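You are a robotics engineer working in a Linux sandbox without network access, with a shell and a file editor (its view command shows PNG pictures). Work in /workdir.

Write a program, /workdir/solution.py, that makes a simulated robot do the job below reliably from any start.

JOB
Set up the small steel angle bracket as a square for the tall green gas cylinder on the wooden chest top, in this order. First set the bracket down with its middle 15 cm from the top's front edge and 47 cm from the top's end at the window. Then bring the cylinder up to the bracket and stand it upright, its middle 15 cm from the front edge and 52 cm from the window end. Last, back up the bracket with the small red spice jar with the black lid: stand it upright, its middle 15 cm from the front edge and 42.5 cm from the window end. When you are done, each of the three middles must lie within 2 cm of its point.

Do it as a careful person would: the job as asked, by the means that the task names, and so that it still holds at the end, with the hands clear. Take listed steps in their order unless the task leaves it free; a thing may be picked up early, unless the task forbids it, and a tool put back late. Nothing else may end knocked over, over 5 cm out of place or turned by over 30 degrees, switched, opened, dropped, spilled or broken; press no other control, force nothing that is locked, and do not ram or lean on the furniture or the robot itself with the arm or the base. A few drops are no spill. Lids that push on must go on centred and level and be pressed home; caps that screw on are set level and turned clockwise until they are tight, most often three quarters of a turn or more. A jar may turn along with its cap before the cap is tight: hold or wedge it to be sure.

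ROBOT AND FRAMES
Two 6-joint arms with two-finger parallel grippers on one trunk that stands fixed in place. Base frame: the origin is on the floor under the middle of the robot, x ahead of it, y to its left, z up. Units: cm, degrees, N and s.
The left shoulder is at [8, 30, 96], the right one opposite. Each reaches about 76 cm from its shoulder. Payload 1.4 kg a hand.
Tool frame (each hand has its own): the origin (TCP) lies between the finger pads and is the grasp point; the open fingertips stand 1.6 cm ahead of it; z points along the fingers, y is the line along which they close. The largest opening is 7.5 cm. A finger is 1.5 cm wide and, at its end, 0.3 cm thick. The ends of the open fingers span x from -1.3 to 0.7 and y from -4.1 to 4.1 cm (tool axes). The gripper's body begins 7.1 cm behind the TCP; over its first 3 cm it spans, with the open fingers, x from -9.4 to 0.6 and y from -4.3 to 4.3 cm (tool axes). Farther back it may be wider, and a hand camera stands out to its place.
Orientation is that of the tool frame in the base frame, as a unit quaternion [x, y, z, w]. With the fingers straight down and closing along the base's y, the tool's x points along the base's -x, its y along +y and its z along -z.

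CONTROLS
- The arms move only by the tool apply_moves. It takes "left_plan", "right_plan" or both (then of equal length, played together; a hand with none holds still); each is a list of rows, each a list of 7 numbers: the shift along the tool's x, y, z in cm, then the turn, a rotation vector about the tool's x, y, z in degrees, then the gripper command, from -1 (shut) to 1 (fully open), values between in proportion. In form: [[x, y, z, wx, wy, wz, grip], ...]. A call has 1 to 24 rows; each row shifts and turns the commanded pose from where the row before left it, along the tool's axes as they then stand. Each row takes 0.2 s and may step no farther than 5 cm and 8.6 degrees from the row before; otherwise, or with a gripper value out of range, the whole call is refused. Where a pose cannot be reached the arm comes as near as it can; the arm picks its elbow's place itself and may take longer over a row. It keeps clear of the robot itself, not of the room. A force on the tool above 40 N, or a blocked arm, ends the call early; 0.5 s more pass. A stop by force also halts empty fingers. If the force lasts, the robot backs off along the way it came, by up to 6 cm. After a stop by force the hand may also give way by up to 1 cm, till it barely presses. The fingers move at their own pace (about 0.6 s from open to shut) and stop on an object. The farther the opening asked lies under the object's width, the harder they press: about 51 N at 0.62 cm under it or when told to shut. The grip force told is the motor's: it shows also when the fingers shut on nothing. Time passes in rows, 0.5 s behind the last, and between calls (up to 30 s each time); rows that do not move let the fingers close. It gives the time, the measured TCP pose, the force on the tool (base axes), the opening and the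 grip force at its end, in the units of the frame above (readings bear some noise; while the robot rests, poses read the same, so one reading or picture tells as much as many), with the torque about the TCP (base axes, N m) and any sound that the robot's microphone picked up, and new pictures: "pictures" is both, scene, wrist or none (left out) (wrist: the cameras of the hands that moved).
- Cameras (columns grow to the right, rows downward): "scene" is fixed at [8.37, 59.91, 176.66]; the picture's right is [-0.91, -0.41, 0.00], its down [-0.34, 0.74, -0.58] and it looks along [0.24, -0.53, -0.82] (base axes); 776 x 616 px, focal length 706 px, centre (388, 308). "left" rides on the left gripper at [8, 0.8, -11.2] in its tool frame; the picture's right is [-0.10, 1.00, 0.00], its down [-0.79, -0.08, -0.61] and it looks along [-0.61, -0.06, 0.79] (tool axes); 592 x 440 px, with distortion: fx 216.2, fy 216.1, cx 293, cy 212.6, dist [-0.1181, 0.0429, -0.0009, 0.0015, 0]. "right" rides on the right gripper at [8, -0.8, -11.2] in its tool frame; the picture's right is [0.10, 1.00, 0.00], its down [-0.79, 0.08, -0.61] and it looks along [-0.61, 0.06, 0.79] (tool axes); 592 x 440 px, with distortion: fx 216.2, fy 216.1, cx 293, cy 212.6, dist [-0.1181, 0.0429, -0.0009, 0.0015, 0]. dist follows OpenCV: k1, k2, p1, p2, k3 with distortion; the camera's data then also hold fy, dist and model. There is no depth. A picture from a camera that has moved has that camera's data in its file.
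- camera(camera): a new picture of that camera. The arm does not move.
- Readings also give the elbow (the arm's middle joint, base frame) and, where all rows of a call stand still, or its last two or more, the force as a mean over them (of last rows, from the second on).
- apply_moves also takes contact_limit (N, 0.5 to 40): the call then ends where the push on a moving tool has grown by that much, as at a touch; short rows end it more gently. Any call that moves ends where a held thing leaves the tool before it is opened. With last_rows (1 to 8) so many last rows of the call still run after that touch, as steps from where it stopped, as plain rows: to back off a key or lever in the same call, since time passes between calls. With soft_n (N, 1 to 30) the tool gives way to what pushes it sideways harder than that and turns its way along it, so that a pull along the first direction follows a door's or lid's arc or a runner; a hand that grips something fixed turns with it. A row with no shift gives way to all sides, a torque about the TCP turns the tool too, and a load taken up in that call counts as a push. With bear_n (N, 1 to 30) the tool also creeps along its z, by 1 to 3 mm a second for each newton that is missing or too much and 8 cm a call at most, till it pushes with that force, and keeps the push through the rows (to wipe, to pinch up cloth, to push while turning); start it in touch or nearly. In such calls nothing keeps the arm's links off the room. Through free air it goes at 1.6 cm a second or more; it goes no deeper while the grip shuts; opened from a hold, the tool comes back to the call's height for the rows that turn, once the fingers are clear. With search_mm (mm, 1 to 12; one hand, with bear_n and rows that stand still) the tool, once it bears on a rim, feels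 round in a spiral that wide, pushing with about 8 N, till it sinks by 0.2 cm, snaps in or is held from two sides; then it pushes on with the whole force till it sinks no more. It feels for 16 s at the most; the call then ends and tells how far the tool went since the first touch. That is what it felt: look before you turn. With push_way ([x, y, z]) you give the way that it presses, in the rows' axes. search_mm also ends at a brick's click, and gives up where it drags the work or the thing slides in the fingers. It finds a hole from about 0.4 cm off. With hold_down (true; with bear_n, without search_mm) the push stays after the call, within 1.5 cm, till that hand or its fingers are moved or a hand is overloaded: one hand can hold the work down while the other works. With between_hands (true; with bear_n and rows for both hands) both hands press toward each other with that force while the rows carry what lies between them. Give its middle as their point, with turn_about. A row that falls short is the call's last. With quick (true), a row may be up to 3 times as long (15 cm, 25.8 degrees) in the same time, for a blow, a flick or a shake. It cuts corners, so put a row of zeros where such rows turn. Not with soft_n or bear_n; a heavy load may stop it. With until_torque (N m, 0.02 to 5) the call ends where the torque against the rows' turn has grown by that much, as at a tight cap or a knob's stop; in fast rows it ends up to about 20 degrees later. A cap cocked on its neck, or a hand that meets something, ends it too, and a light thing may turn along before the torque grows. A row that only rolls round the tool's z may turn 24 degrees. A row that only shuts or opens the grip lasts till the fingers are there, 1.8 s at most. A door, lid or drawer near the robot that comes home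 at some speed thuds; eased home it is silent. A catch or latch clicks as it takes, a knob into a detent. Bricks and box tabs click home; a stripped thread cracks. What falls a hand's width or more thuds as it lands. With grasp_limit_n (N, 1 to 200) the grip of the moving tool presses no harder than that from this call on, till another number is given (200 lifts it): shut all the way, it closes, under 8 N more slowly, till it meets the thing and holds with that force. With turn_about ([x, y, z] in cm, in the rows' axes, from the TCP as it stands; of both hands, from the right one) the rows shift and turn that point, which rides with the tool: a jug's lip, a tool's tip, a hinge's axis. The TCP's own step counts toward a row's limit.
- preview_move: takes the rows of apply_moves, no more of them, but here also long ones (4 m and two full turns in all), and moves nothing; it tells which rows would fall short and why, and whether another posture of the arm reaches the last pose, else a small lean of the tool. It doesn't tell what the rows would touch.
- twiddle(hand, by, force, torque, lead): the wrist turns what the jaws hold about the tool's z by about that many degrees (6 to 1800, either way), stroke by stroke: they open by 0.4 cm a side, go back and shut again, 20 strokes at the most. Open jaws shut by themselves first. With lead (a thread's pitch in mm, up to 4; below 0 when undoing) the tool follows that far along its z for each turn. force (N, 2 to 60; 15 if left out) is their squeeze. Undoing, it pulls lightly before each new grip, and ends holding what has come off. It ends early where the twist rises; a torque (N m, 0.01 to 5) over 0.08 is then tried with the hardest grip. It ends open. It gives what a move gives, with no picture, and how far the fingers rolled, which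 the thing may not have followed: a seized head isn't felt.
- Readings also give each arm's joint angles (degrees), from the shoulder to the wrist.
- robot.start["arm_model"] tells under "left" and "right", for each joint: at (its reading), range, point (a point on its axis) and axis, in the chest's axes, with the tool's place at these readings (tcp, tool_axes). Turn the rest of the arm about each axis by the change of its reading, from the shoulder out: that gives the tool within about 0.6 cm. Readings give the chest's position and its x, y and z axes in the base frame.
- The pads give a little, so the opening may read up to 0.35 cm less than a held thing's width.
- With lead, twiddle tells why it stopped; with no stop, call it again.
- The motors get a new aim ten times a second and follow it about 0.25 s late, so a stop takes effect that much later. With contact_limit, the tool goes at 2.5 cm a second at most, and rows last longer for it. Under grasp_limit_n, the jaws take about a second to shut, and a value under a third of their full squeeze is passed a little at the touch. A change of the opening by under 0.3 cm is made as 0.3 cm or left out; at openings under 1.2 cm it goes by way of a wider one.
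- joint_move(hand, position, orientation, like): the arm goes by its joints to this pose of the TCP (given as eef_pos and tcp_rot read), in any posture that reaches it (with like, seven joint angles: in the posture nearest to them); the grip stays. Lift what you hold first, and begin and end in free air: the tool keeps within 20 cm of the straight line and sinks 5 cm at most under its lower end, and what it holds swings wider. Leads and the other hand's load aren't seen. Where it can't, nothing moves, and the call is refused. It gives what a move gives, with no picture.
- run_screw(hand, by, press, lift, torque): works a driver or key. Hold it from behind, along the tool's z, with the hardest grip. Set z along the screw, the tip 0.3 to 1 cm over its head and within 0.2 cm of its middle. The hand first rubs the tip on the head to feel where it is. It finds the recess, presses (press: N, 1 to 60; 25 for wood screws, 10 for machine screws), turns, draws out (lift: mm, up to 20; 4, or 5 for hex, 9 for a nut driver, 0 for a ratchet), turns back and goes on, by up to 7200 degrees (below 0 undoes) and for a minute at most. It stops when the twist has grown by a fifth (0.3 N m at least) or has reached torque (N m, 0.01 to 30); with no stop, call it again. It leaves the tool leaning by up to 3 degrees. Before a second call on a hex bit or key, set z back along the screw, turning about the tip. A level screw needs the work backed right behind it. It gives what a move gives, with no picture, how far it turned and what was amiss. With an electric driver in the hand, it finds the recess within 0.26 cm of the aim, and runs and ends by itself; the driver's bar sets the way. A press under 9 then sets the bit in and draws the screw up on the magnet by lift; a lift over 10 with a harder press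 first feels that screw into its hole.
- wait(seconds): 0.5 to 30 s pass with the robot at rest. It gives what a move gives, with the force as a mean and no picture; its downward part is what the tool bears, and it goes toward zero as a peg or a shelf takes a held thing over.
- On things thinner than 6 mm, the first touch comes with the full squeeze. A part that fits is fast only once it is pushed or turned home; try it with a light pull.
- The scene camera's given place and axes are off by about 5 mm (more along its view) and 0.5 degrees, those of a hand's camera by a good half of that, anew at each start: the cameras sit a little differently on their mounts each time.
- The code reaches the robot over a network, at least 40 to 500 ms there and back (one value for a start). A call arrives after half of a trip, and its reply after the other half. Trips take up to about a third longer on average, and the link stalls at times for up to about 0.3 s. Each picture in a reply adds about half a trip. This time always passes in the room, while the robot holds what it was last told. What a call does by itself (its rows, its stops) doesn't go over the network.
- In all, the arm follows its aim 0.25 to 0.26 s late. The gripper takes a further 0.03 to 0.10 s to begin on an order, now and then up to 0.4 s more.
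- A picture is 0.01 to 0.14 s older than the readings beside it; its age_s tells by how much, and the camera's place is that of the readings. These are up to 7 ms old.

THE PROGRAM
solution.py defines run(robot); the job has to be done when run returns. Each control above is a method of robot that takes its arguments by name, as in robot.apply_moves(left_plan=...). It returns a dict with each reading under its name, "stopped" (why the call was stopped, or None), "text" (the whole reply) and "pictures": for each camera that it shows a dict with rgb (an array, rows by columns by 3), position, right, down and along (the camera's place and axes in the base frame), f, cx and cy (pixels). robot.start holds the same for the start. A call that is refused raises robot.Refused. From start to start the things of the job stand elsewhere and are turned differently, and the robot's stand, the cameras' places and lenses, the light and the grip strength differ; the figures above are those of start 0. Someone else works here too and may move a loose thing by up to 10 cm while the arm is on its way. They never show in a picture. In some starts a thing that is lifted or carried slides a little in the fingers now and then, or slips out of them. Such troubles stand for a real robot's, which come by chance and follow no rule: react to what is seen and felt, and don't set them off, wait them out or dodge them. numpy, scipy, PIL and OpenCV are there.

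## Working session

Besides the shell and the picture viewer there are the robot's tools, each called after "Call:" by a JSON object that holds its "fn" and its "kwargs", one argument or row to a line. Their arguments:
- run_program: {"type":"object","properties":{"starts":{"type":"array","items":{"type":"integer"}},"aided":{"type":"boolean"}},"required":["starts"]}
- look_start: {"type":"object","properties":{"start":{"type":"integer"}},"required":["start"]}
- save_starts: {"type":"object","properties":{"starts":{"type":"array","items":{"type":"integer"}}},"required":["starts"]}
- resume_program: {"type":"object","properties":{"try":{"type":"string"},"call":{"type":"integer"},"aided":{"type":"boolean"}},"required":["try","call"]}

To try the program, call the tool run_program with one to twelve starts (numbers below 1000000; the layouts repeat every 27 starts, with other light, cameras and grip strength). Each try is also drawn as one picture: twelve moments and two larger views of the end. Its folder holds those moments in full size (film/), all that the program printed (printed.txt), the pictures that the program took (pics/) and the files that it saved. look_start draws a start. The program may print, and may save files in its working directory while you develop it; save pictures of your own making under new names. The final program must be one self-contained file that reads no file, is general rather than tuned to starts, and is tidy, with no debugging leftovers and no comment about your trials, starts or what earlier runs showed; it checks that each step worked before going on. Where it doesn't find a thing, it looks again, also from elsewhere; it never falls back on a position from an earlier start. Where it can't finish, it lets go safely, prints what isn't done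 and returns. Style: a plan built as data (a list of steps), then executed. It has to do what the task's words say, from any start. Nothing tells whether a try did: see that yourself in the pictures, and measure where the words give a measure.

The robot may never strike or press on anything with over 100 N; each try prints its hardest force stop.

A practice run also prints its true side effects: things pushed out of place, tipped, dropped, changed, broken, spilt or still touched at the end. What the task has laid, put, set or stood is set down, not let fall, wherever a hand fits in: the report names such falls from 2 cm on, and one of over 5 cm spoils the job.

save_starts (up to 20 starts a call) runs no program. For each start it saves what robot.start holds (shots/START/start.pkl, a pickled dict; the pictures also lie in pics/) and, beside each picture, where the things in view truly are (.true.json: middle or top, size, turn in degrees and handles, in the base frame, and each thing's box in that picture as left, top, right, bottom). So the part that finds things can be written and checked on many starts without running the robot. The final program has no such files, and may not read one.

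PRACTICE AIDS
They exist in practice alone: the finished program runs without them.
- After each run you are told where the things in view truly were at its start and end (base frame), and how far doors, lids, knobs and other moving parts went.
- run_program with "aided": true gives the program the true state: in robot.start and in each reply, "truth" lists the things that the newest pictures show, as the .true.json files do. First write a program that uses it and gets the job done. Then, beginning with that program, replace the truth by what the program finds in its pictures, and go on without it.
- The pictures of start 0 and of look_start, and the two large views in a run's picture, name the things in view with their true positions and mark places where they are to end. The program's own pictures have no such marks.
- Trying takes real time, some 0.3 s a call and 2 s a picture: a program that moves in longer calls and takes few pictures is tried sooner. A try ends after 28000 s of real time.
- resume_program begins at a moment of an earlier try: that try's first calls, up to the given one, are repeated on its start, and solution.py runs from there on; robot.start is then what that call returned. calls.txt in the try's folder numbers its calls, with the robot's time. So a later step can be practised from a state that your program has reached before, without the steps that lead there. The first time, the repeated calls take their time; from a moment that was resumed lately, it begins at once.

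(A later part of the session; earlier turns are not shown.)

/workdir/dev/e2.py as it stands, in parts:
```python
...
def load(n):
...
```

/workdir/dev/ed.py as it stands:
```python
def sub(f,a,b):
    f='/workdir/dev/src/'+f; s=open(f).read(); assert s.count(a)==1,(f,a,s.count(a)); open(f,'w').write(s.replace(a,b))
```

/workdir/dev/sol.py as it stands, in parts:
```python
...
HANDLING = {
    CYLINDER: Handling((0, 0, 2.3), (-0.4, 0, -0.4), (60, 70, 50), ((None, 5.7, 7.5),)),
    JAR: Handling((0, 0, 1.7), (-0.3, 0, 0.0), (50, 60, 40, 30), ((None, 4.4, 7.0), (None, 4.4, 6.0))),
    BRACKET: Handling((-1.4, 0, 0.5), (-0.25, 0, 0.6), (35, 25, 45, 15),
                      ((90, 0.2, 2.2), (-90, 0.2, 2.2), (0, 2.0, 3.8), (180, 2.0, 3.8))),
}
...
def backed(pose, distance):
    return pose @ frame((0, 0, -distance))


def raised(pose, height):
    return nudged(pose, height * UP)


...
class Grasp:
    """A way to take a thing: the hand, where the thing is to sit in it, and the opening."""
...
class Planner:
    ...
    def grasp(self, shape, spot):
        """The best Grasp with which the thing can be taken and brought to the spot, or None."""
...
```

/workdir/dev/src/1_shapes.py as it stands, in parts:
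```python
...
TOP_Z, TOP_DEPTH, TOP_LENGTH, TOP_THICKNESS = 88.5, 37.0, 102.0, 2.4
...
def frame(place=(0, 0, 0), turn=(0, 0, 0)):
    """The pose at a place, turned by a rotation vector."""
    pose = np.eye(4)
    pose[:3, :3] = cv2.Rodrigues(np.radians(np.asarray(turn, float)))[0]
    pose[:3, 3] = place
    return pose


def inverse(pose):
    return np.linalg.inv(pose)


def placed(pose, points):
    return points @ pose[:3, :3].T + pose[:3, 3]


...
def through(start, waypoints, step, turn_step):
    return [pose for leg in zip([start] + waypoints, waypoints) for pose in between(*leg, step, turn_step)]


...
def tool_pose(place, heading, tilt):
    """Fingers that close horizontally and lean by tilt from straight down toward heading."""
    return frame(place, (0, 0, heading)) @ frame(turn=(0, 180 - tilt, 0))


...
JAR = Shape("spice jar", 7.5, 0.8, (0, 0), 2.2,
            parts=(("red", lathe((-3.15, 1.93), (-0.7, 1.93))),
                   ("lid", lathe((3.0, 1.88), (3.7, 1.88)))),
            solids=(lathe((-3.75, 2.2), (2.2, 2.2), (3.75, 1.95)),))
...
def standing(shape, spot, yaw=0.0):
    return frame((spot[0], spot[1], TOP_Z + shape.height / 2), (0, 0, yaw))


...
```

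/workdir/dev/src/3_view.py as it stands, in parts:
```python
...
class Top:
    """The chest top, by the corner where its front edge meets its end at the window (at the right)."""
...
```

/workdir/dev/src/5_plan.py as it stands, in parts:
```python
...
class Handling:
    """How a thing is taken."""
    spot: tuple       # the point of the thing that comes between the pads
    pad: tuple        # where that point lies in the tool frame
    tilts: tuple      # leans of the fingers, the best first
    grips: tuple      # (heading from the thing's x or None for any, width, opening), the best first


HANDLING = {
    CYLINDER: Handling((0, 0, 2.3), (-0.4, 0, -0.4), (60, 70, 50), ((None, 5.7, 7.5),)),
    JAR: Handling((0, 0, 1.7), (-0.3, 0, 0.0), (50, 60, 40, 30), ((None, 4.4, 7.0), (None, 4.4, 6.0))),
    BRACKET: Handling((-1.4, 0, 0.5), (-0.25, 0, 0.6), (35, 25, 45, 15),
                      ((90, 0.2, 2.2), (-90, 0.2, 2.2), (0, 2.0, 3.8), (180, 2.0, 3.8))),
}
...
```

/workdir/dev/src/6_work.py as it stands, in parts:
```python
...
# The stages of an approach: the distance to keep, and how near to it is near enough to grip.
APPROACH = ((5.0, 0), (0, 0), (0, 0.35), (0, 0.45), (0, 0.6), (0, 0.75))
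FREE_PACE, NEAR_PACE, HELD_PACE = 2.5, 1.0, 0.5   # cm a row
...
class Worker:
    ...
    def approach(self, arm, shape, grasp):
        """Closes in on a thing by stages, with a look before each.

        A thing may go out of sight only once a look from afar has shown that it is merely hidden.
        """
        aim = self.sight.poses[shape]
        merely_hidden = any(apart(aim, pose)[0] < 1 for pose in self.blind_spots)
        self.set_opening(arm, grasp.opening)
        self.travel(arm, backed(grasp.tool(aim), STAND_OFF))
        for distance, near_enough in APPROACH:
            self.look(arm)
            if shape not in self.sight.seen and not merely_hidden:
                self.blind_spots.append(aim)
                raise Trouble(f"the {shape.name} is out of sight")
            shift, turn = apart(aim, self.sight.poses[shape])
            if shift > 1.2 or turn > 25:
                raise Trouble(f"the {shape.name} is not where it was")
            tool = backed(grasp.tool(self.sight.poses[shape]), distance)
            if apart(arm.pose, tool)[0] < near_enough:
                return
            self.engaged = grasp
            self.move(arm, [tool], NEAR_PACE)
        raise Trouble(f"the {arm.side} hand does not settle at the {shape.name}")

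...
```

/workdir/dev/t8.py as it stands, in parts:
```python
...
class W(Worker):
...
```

View /tmp/a.png

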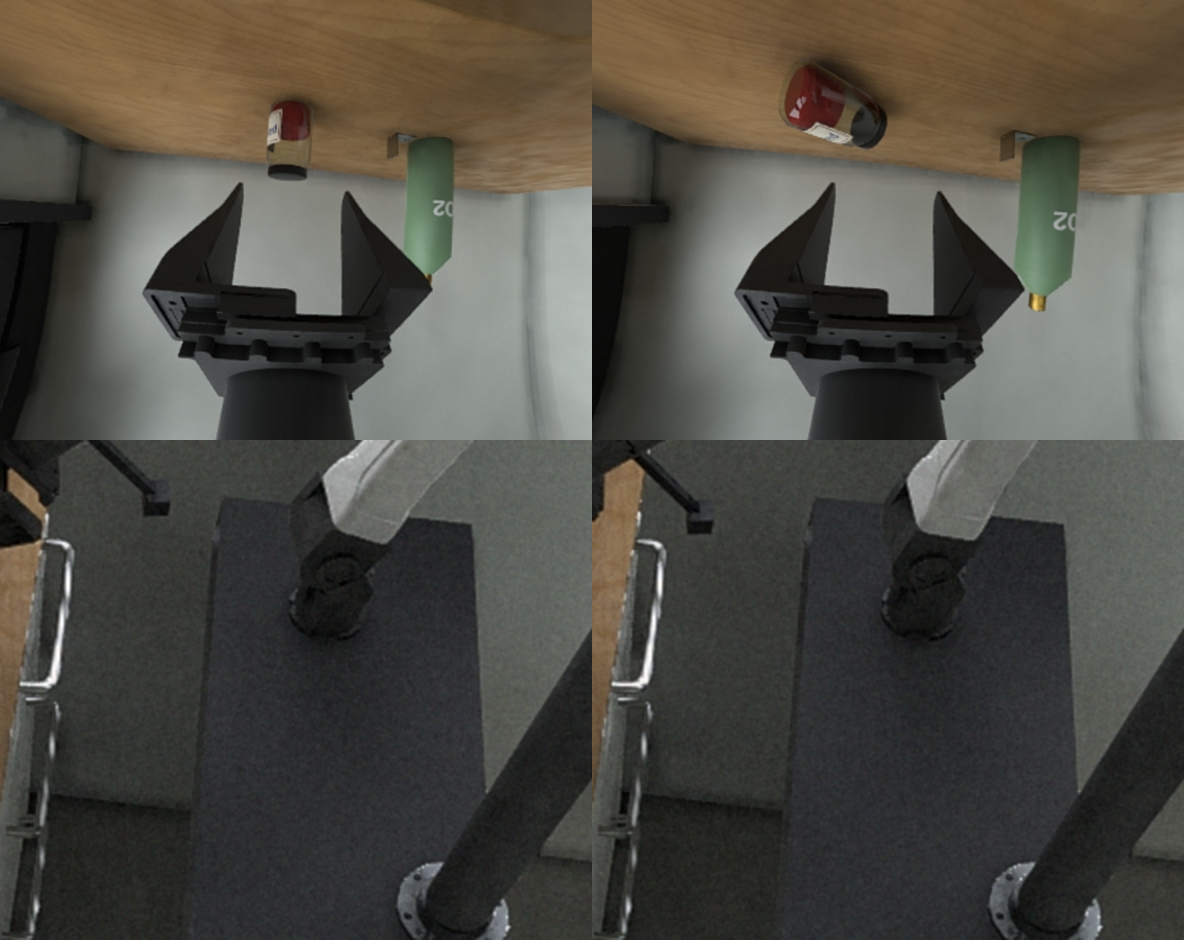

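```bash
cd /workdir/dev; cp -r src src_bak_0945; cat ed.py; cat build.py; cat scen.py; cat t8.py; cat e11.py; cat replay.py
```

```text
def sub(f,a,b):
    f='/workdir/dev/src/'+f; s=open(f).read(); assert s.count(a)==1,(f,a,s.count(a)); open(f,'w').write(s.replace(a,b))
import glob,sys
parts=[open(f).read().strip('\n') for f in sorted(glob.glob('/workdir/dev/src/[0-9]*.py'))]
text='\n\n\n'.join(parts)+'\n'
open('/workdir/dev/sol.py','w').write(text)
if len(sys.argv)>1:
    extra=''.join('\n\n'+open(f).read() for f in sys.argv[1:] if f!='final')
    open('/workdir/solution.py','w').write(text+extra)
print(len(text.splitlines()),'lines')
SCEN=[
 [Step(BRACKET,14,37),Step(JAR,9.6,36)],
 [Step(JAR,15,42.5)],
 [Step(BRACKET,17.5,47),Step(CYLINDER,15,52.7),Step(JAR,15,42)],
 [Step(BRACKET,2.5,41),Step(CYLINDER,19,78),Step(JAR,3,30)],
 [Step(BRACKET,22,38),Step(JAR,22,22),Step(CYLINDER,25,68)],
 [Step(BRACKET,12,34),Step(JAR,12,38.5),Step(CYLINDER,9,55)],
]
def run(robot):
    w=Worker(robot)
    k=int(round(sum(robot.start['left_joint angles'])*10+sum(robot.start['right_eef_pos'])*100))%len(SCEN)
    print('scenario',k,'undone',[s.shape.name for s in w.execute(SCEN[k])])
    w.prepare=lambda:None
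    print('real plan undone',[s.shape.name for s in w.execute(PLAN)])
"""Plan-level Monte Carlo: one thing is displaced by the other worker at one stage."""
import sys,time
from common import load
from sol import *
NAMES={CYLINDER:'soda gas cylinder',JAR:'paprika jar',BRACKET:'angle bracket',KNOB:'spare wooden knob'}
class W(Worker):
    def __init__(s,d):
        s.arms={k:Arm(k,d) for k in OUTWARD}; s.sight=Sight(s.arms); s.planner=Planner(s.sight); s.log=[]; s.hook=None
        for k,a in s.arms.items(): a.joints=a.solve(rest_pose(k))
    def bring(s,shape,spot,g):
        if s.hook and s.hook(shape): s.hook=None; raise Trouble('moved')
        P=s.planner; arm=s.arms[g.side]; t=g.tool(s.sight.poses[shape]); park=rest_pose(g.side)
        r1=P.route(arm,park,backed(t,9),g.opening)
        if r1 is None: raise Trouble('no way in')
        e=P.entry(arm,shape,t,g.opening)
        l=P.landing(shape,g,spot); s.sight.poses[shape]=l
        j=arm.joints; arm.joints=arm.solve(backed(g.tool(l),9))
        r3=P.route(arm,backed(g.tool(l),9),park,g.width+1.6); arm.joints=j
        s.log.append(f"{shape.name.split()[-1][:3]}:{g.side[0]}{g.width} e{e:.1f}"+('' if r3 else ' NOWAYOUT'))
def trial(seed):
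    rng=np.random.default_rng(seed); n=seed%27
    d,T=load(n); w=W(d); S=w.sight
    if not all(nm in T for nm in list(NAMES.values())[:3]): return None
    cx,cy,_=T['canning chest top']['top']; S.top=Top((cx-17,cy-51))
    for sh,nm in NAMES.items():
        if nm in T: S.poses[sh]=standing(sh,T[nm]['centre'],T[nm]['yaw'])
    who=[BRACKET,BRACKET,CYLINDER,JAR][rng.integers(4)]; info=[]
    def hook(shape):
        if shape is not who: return False
        while True:
            a=rng.uniform(0,2*np.pi); r=rng.uniform(4,10)
            p=nudged(S.poses[who],(r*np.cos(a),r*np.sin(a),0),(0,0,rng.uniform(-20,20)))
            pts=np.concatenate(body(who,p)); 
            path=np.concatenate([np.concatenate(body(who,q)) for q in between(S.poses[who],p,0.5,10)])
            if pts[:,0].min()>cx-17+0.5 and all(gap(path,*o)>0.3 for o in S.others(who).items()): break
        S.poses[who]=p; info.append(f"{who.name} -> {np.round(p[:2,3]-S.top.corner[:2],1)} yaw {bearing(p[:3,0]):.0f}"); return True
    w.hook=hook; done=[]; t0=time.time()
    for count in range(MOST_MOVES):
        done=list(itertools.takewhile(lambda st: w.miss(st)<=TOLERANCE,done)); undone=PLAN[len(done):]
        if not undone: break
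        try:
            if w.advance(PLAN,undone[0]): done.append(undone[0])
        except Trouble as t:
            w.log.append(str(t)[:40])
            if 'cannot be brought' in str(t): break
    return seed,not undone,info,w.log,round(time.time()-t0,1),{k.name[:5]:np.round(v[:2,3]-S.top.corner[:2],1).tolist() for k,v in S.poses.items()}
if __name__=='__main__':
    from multiprocessing import Pool
    cv2.setNumThreads(1); ok=tot=0
    seeds=range(int(sys.argv[1]),int(sys.argv[2])) if len(sys.argv)==3 else map(int,sys.argv[1].split(','))
    with Pool(2) as p:
        for r in p.imap(trial,seeds):
            if r is None: continue
            tot+=1; ok+=r[1]
            if not r[1] or len(r[3])!=4 or 'NOWAY' in str(r[3]): print(*r,flush=True)
    print(ok,'of',tot)
"""Feeds wrong last poses into locate() at logged looks."""
from replay import *
import collections
def one(name):
    out=[]; rng=np.random.default_rng(abs(hash(name[-3:]))%1 + int(name.split('start')[1]))
    for i,sight,views,truth,shapes in replay(name):
        survey=KNOB in shapes
        if any(a.held for a in sight.arms.values()) or (not survey and rng.random()>0.25): continue
        for sh in shapes[:3]:
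            if sh not in truth or (sh is not BRACKET and rng.random()>0.4): continue
            T=truth[sh][0]; keep=sight.poses[sh]
            tight=any(gap(np.concatenate(body(sh,T)),*o)<2 for o in sight.others(sh).items())
            for kind,(lo,hi) in (('nudge',(1.0,2.0)),('far',(4,10))):
                for _ in range(50):
                    a=rng.uniform(0,6.28); r=rng.uniform(lo,hi); p=nudged(T,(r*np.cos(a),r*np.sin(a),0),(0,0,rng.uniform(-10,10)))
                    if p[0,3]>sight.top.corner[0]+3 and all(gap(np.concatenate(body(sh,p)),*o)>-0.3 for o in sight.others(sh).items()): break
                sight.poses[sh]=p; ok=Sight.locate(sight,sh,views); e=apart(sight.poses[sh],T)[0]
                res='unseen' if not ok else 'right' if e<0.8 else 'WRONG'
                out.append((sh.name,'survey' if survey else 'work','tight' if tight else 'free',kind,res,name,i,round(r,1),round(e,1)))
                sight.poses[sh]=keep
    return out
if __name__=='__main__':
    from multiprocessing import Pool
    cv2.setNumThreads(1)
    with Pool(2) as p: R=sum(p.map(one,sys.argv[1:],1),[])
    C=collections.defaultdict(collections.Counter)
    for x in R: C[x[:4]][x[4]]+=1
    for k in sorted(C): print(k,dict(C[k]))
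    for x in R:
        if x[4]=='WRONG' or (x[4]=='unseen' and x[1]=='survey' and x[2]=='free'): print(*x)
"""Replays the looks of a logged try through the present Sight."""
import sys,pickle,time
from common import *
import sol
from sol import *
NAMES={CYLINDER:'soda gas cylinder',JAR:'paprika jar',BRACKET:'angle bracket',KNOB:'spare wooden knob'}
BY={s.name:s for s in NAMES}
def lean(pose): return np.degrees(np.arccos(np.clip(pose[2, 2], -1, 1)))
def f(v): return '['+' '.join(f'{x:5.2f}' for x in np.ravel(v))+']'
def replay(name,limit=None):
    L=trylog(name); looks=pickle.load(open(f'/workdir/runs/{name}/looks.pkl','rb'))
    arms={s:Arm(s,L[0][2]) for s in ('left','right')}; sight=Sight(arms)
    first=looks[0]['call']-1
    for a in arms.values(): a.read(L[first][2])
    assert sight.find_top(L[first][2]['pictures']['scene'])
    for s in arms: sight.fit_mount(s,L[first][2]['pictures'][s])
    T={}; upto=0; held={}
    orig=sight.locate; got={}
    def locate(shape,views): got['views']=views; return orig(shape,views)
    sight.locate=locate
    for lk in looks[:limit]:
        i=lk['call']; r=L[i][2]
        for _,_,q in L[upto:i+1]:
            for t in q.get('truth') or []: T[t['name']]=t
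        upto=i+1
        for s,a in arms.items():
            a.read(r)
            if s in lk['held']:
                if not a.held: a.held=BY[lk['held'][s][0]]; a.hold=lk['held'][s][1]
            elif a.held:
                sight.poses[a.held]=lk['poses'][a.held.name]; a.held=None
        sight.look(r['pictures'],[BY[x] for x in lk['shapes']])
        off=sight.top.corner-(np.array(T['canning chest top']['top'])-(17,51,0))
        fresh={t['name'] for t in r.get('truth') or []}
        truth={sh:(frame(np.array(T[n]['centre'])+off,(0,0,T[n]['yaw'])),T[n]['tilt']) for sh,n in NAMES.items() if n in fresh}
        yield i,sight,got['views'],truth,[BY[x] for x in lk['shapes']]
def report(name,verbose):
    out=[]; worst={}
    for i,sight,views,truth,shapes in replay(name):
        s=f'#{i:3d}'; flag=False
        for sh in shapes[:3]:
            h=any(a.held is sh for a in sight.arms.values())
            s+=' '+sh.name.split()[-1][:4]+('*' if h else ' ' if sh in sight.seen else '?')
            if sh not in sight.poses: s+='LOST'; flag=True; continue
            if sh in truth:
                e=(sight.poses[sh]-truth[sh][0])[:3,3]; s+=f(e); flag|=np.linalg.norm(e)>0.5
                worst.setdefault(sh.name,[]).append(np.linalg.norm(e))
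                if sh is BRACKET: y=wrapped(bearing(sight.poses[sh][:3,0])-bearing(truth[sh][0][:3,0])); s+=f' y{y:4.0f}'; flag|=abs(y)>15
                if h: s+=f' lean {lean(sight.poses[sh]):.1f}/{truth[sh][1]}'
            flag|= not h and sh not in sight.seen
        if flag or verbose: out.append(s)
    return name+' '+' '.join(f'{k}:{max(v):.2f}/{np.sqrt(np.mean(np.square(v))):.3f}' for k,v in worst.items())+'\n'+'\n'.join(out)
if __name__=='__main__':
    from multiprocessing import Pool
    cv2.setNumThreads(1)
    names=[a for a in sys.argv[1:] if a!='-v']
    with Pool(2) as p:
        for text in p.starmap(report,[(n,'-v' in sys.argv) for n in names]): print(text)
```

```bash
cd /workdir; python - <<'E'
import pickle
s=pickle.load(open('runs/021_start2004/log.pkl','rb'))[0][2]
for k in ('left','right'): print(k,s['arm_model'][k]['range'],s['arm_model'][k]['at'])
E
grep -l "not where it was\|out of sight" runs/*/printed.txt | wc -l; grep -h "not where it was" runs/*/printed.txt | sort | uniq -c; ls runs | wc -l; df -h /workdir | tail -1
```

```text
left [[-148.0, 173.0], [-88.0, 118.0], [0.0, 0.0], [2.0, 175.0], [-88.0, 88.0], [2.0, 178.0], [-118.0, 118.0]] [11.07, 7.52, 0.0, 118.75, 53.6, 90.2, 11.04]
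right [[-148.0, 173.0], [-88.0, 118.0], [0.0, 0.0], [2.0, 175.0], [-88.0, 88.0], [2.0, 178.0], [-118.0, 118.0]] [11.12, 7.69, 0.0, 118.68, 53.52, 90.3, 10.9]
21
     14 Trying again: the angle bracket is not where it was.
      5 Trying again: the spice jar is not where it was.
82
/dev/vda        252G  5.6G   76G   7% /
```

```bash
cd /workdir/dev; python - <<'E'
from ed import sub
sub('6_work.py',"APPROACH = ((5.0, 0), (0, 0), (0, 0.35)","APPROACH = ((7.0, 0), (5.0, 0), (2.5, 0), (0, 0), (0, 0.35)")
E
python build.py; cat > f1.py <<'E'
"""Feasibility of standing a lying jar up with one grasp."""
import sys,time
from t8 import *
def lying(shape, spot, yaw): return frame((*spot, TOP_Z + shape.radius), (0, 0, yaw)) @ frame(turn=(0, 90, 0))
def one(a):
    x,y,yaw=a; d,T=load(0); w=W(d); S=w.sight; S.top=Top((38,-51)); P=w.planner; shape=JAR
    pose=S.poses[shape]=lying(shape,(x,y),yaw); h=HANDLING[shape]; res=[]
    for side,arm in w.arms.items():
      for flip in (0,180):
        for tilt in (60,50,70,40):
            tool=tool_pose(placed(pose,np.array(h.spot)),yaw,tilt-90)@frame(turn=(0,0,flip))
            g=Grasp(side,frame(h.pad)@inverse(tool)@pose,4.4,7.0); tool=g.tool(pose)
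            room=P.room(arm,[backed(tool,k) for k in (9,4,0)],7,shape)
            if room is None or room.min()<0.2: continue
            for turn in range(-180,180,20):
                end=standing(shape,(x,y),yaw+turn)
                way=[raised(tool,3.5),raised(g.tool(end),1.5),g.tool(end),backed(g.tool(end),9)]
                room=P.room(arm,through(backed(tool,9),[tool]+way,3,15),6,shape)
                if room is not None and room.min()>0.2: res.append((side[0],flip,tilt,turn))
    return a,res
if __name__=='__main__':
    from multiprocessing import Pool
    with Pool(2) as p:
        for a,res in p.imap(one,[(x,y,yaw) for x,y in ((47,-25),(53,-10),(58,-25)) for yaw in range(-180,180,30)]):
            import collections
            print(a,dict(collections.Counter(r[:3] for r in res)),flush=True)
E
export OMP_NUM_THREADS=1 OPENBLAS_NUM_THREADS=1; time python f1.py
```

```text
1271 lines
(47, -25, -180) {('r', 180, 60): 1, ('r', 180, 50): 1, ('r', 180, 40): 2}
(47, -25, -150) {('r', 180, 60): 2, ('r', 180, 50): 2, ('r', 180, 40): 2}
(47, -25, -120) {('r', 0, 60): 7, ('r', 0, 50): 7, ('r', 0, 70): 3, ('r', 180, 60): 1, ('r', 180, 50): 1, ('r', 180, 40): 1}
(47, -25, -90) {}
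(47, -25, -60) {}
(47, -25, -30) {}
(47, -25, 0) {}
(47, -25, 30) {}
(47, -25, 60) {}
(47, -25, 90) {}
(47, -25, 120) {('r', 0, 60): 7, ('r', 0, 50): 7, ('r', 0, 70): 3, ('r', 180, 40): 1}
(47, -25, 150) {('r', 180, 60): 2, ('r', 180, 50): 2, ('r', 180, 40): 2}
(53, -10, -180) {('r', 180, 50): 1, ('r', 180, 40): 2}
(53, -10, -150) {('r', 180, 50): 1}
(53, -10, -120) {('r', 180, 60): 1, ('r', 180, 50): 1, ('r', 180, 40): 2}
(53, -10, -90) {('r', 0, 50): 6}
(53, -10, -60) {}
(53, -10, -30) {}
(53, -10, 0) {}
(53, -10, 30) {}
(53, -10, 60) {}
(53, -10, 90) {}
(53, -10, 120) {}
(53, -10, 150) {('r', 180, 60): 1, ('r', 180, 50): 1}
(58, -25, -180) {('r', 180, 50): 1}
(58, -25, -150) {('r', 180, 50): 1}
(58, -25, -120) {('r', 180, 50): 1}
(58, -25, -90) {}
(58, -25, -60) {}
(58, -25, -30) {}
(58, -25, 0) {}
(58, -25, 30) {}
(58, -25, 60) {}
(58, -25, 90) {}
(58, -25, 120) {('r', 0, 50): 6}
(58, -25, 150) {('r', 180, 60): 1, ('r', 180, 50): 1}
real	0m12.259s
user	0m22.762s
sys	0m0.177s
```

```bash
cd /workdir/dev; python - <<'E'
from ed import sub
sub('6_work.py',"APPROACH = ((7.0, 0), (5.0, 0), (2.5, 0), (0, 0), (0, 0.35)","APPROACH = ((4.5, 0), (0, 0), (0, 0.35)")
sub('5_plan.py',"""the best first


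HANDLING""","""the best first
    from_above: bool = False   # the fingers keep over its top until they come straight down


HANDLING""")
sub('5_plan.py',"""    JAR: Handling((0, 0, 1.7), (-0.3, 0, 0.0), (50, 60, 40, 30), ((None, 4.4, 7.0), (None, 4.4, 6.0))),
""","""    JAR: Handling((0, 0, 1.7), (-0.3, 0, 0.0), (50, 60, 40, 30),
                  ((None, 4.4, 7.0), (None, 4.4, 6.0)), from_above=True),
""")
sub('6_work.py',"""        aim = self.sight.poses[shape]
        merely""","""        aim, keep_off = self.sight.poses[shape], raised if HANDLING[shape].from_above else backed
        merely""")
sub('6_work.py',"tool = backed(grasp.tool(self.sight.poses[shape]), distance)","tool = keep_off(grasp.tool(self.sight.poses[shape]), distance)")
E
python build.py devlog.py; diff -r src_bak_0945 src
```

```text
1273 lines
diff -r src_bak_0945/5_plan.py src/5_plan.py
9a10
>     from_above: bool = False   # the fingers keep over its top until they come straight down
14c15,16
<     JAR: Handling((0, 0, 1.7), (-0.3, 0, 0.0), (50, 60, 40, 30), ((None, 4.4, 7.0), (None, 4.4, 6.0))),
---
>     JAR: Handling((0, 0, 1.7), (-0.3, 0, 0.0), (50, 60, 40, 30),
>                   ((None, 4.4, 7.0), (None, 4.4, 6.0)), from_above=True),
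diff -r src_bak_0945/6_work.py src/6_work.py
22c22
< APPROACH = ((5.0, 0), (0, 0), (0, 0.35), (0, 0.45), (0, 0.6), (0, 0.75))
---
> APPROACH = ((4.5, 0), (0, 0), (0, 0.35), (0, 0.45), (0, 0.6), (0, 0.75))
142c142
<         aim = self.sight.poses[shape]
---
>         aim, keep_off = self.sight.poses[shape], raised if HANDLING[shape].from_above else backed
154c154
<             tool = backed(grasp.tool(self.sight.poses[shape]), distance)
---
>             tool = keep_off(grasp.tool(self.sight.poses[shape]), distance)
```

Call:
{"fn": "resume_program", "kwargs": {
  "try": "021_start2004",
  "call": 48,
  "aided": true
}}

```text
start 2004: the program ran to its end; ended at 326 s after 116 calls; force stops 0; side effects: none; picture: runs/022_start2004/film.png
truly, at the start (base frame, cm): angle bracket middle [43.6, -16.5, 90.0], turned 74.0 degrees; canning chest top top [50.0, -5.0, 88.5], turned -90.0 degrees; soda gas cylinder middle [49.4, 8.3, 98.2], turned -96.0 degrees; paprika jar middle [45.2, -23.9, 92.2], turned -1.0 degrees; spare wooden knob middle [41.1, 23.0, 89.8], turned 90.0 degrees; left canning chest top drawer middle [43.3, 20.0, 69.3], slid to 0.0 (shut 0.0, open 17.5); right canning chest top drawer middle [43.3, -30.0, 69.3], slid to 0.0 (shut 0.0, open 17.5)
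truly, at the end (base frame, cm): angle bracket middle [47.7, -8.9, 90.0], turned 90.0 degrees; canning chest top top [50.0, -5.0, 88.5], turned -90.0 degrees; soda gas cylinder middle [47.8, -3.6, 98.2], turned -115.0 degrees; paprika jar middle [48.2, -13.4, 92.2], turned 40.0 degrees; spare wooden knob middle [41.1, 23.0, 89.8], turned 90.0 degrees; right canning chest top drawer middle [43.3, -30.0, 69.3], slid to 0.0 (shut 0.0, open 17.5); left canning chest top drawer middle [43.3, 20.0, 69.3], slid to 0.0 (shut 0.0, open 17.5)
truly, parts that move: left canning chest top drawer slides from 0 (shut) to 175 (open) mm: 0 at the start, 0 to 0 on the way, 0 at the end; right canning chest top drawer slides from 0 (shut) to 175 (open) mm: 0 at the start, 0 to 0 on the way, 0 at the end
Trying again: the angle bracket is not where it was.
Done: the bracket, the cylinder and the jar stand at their points.
```

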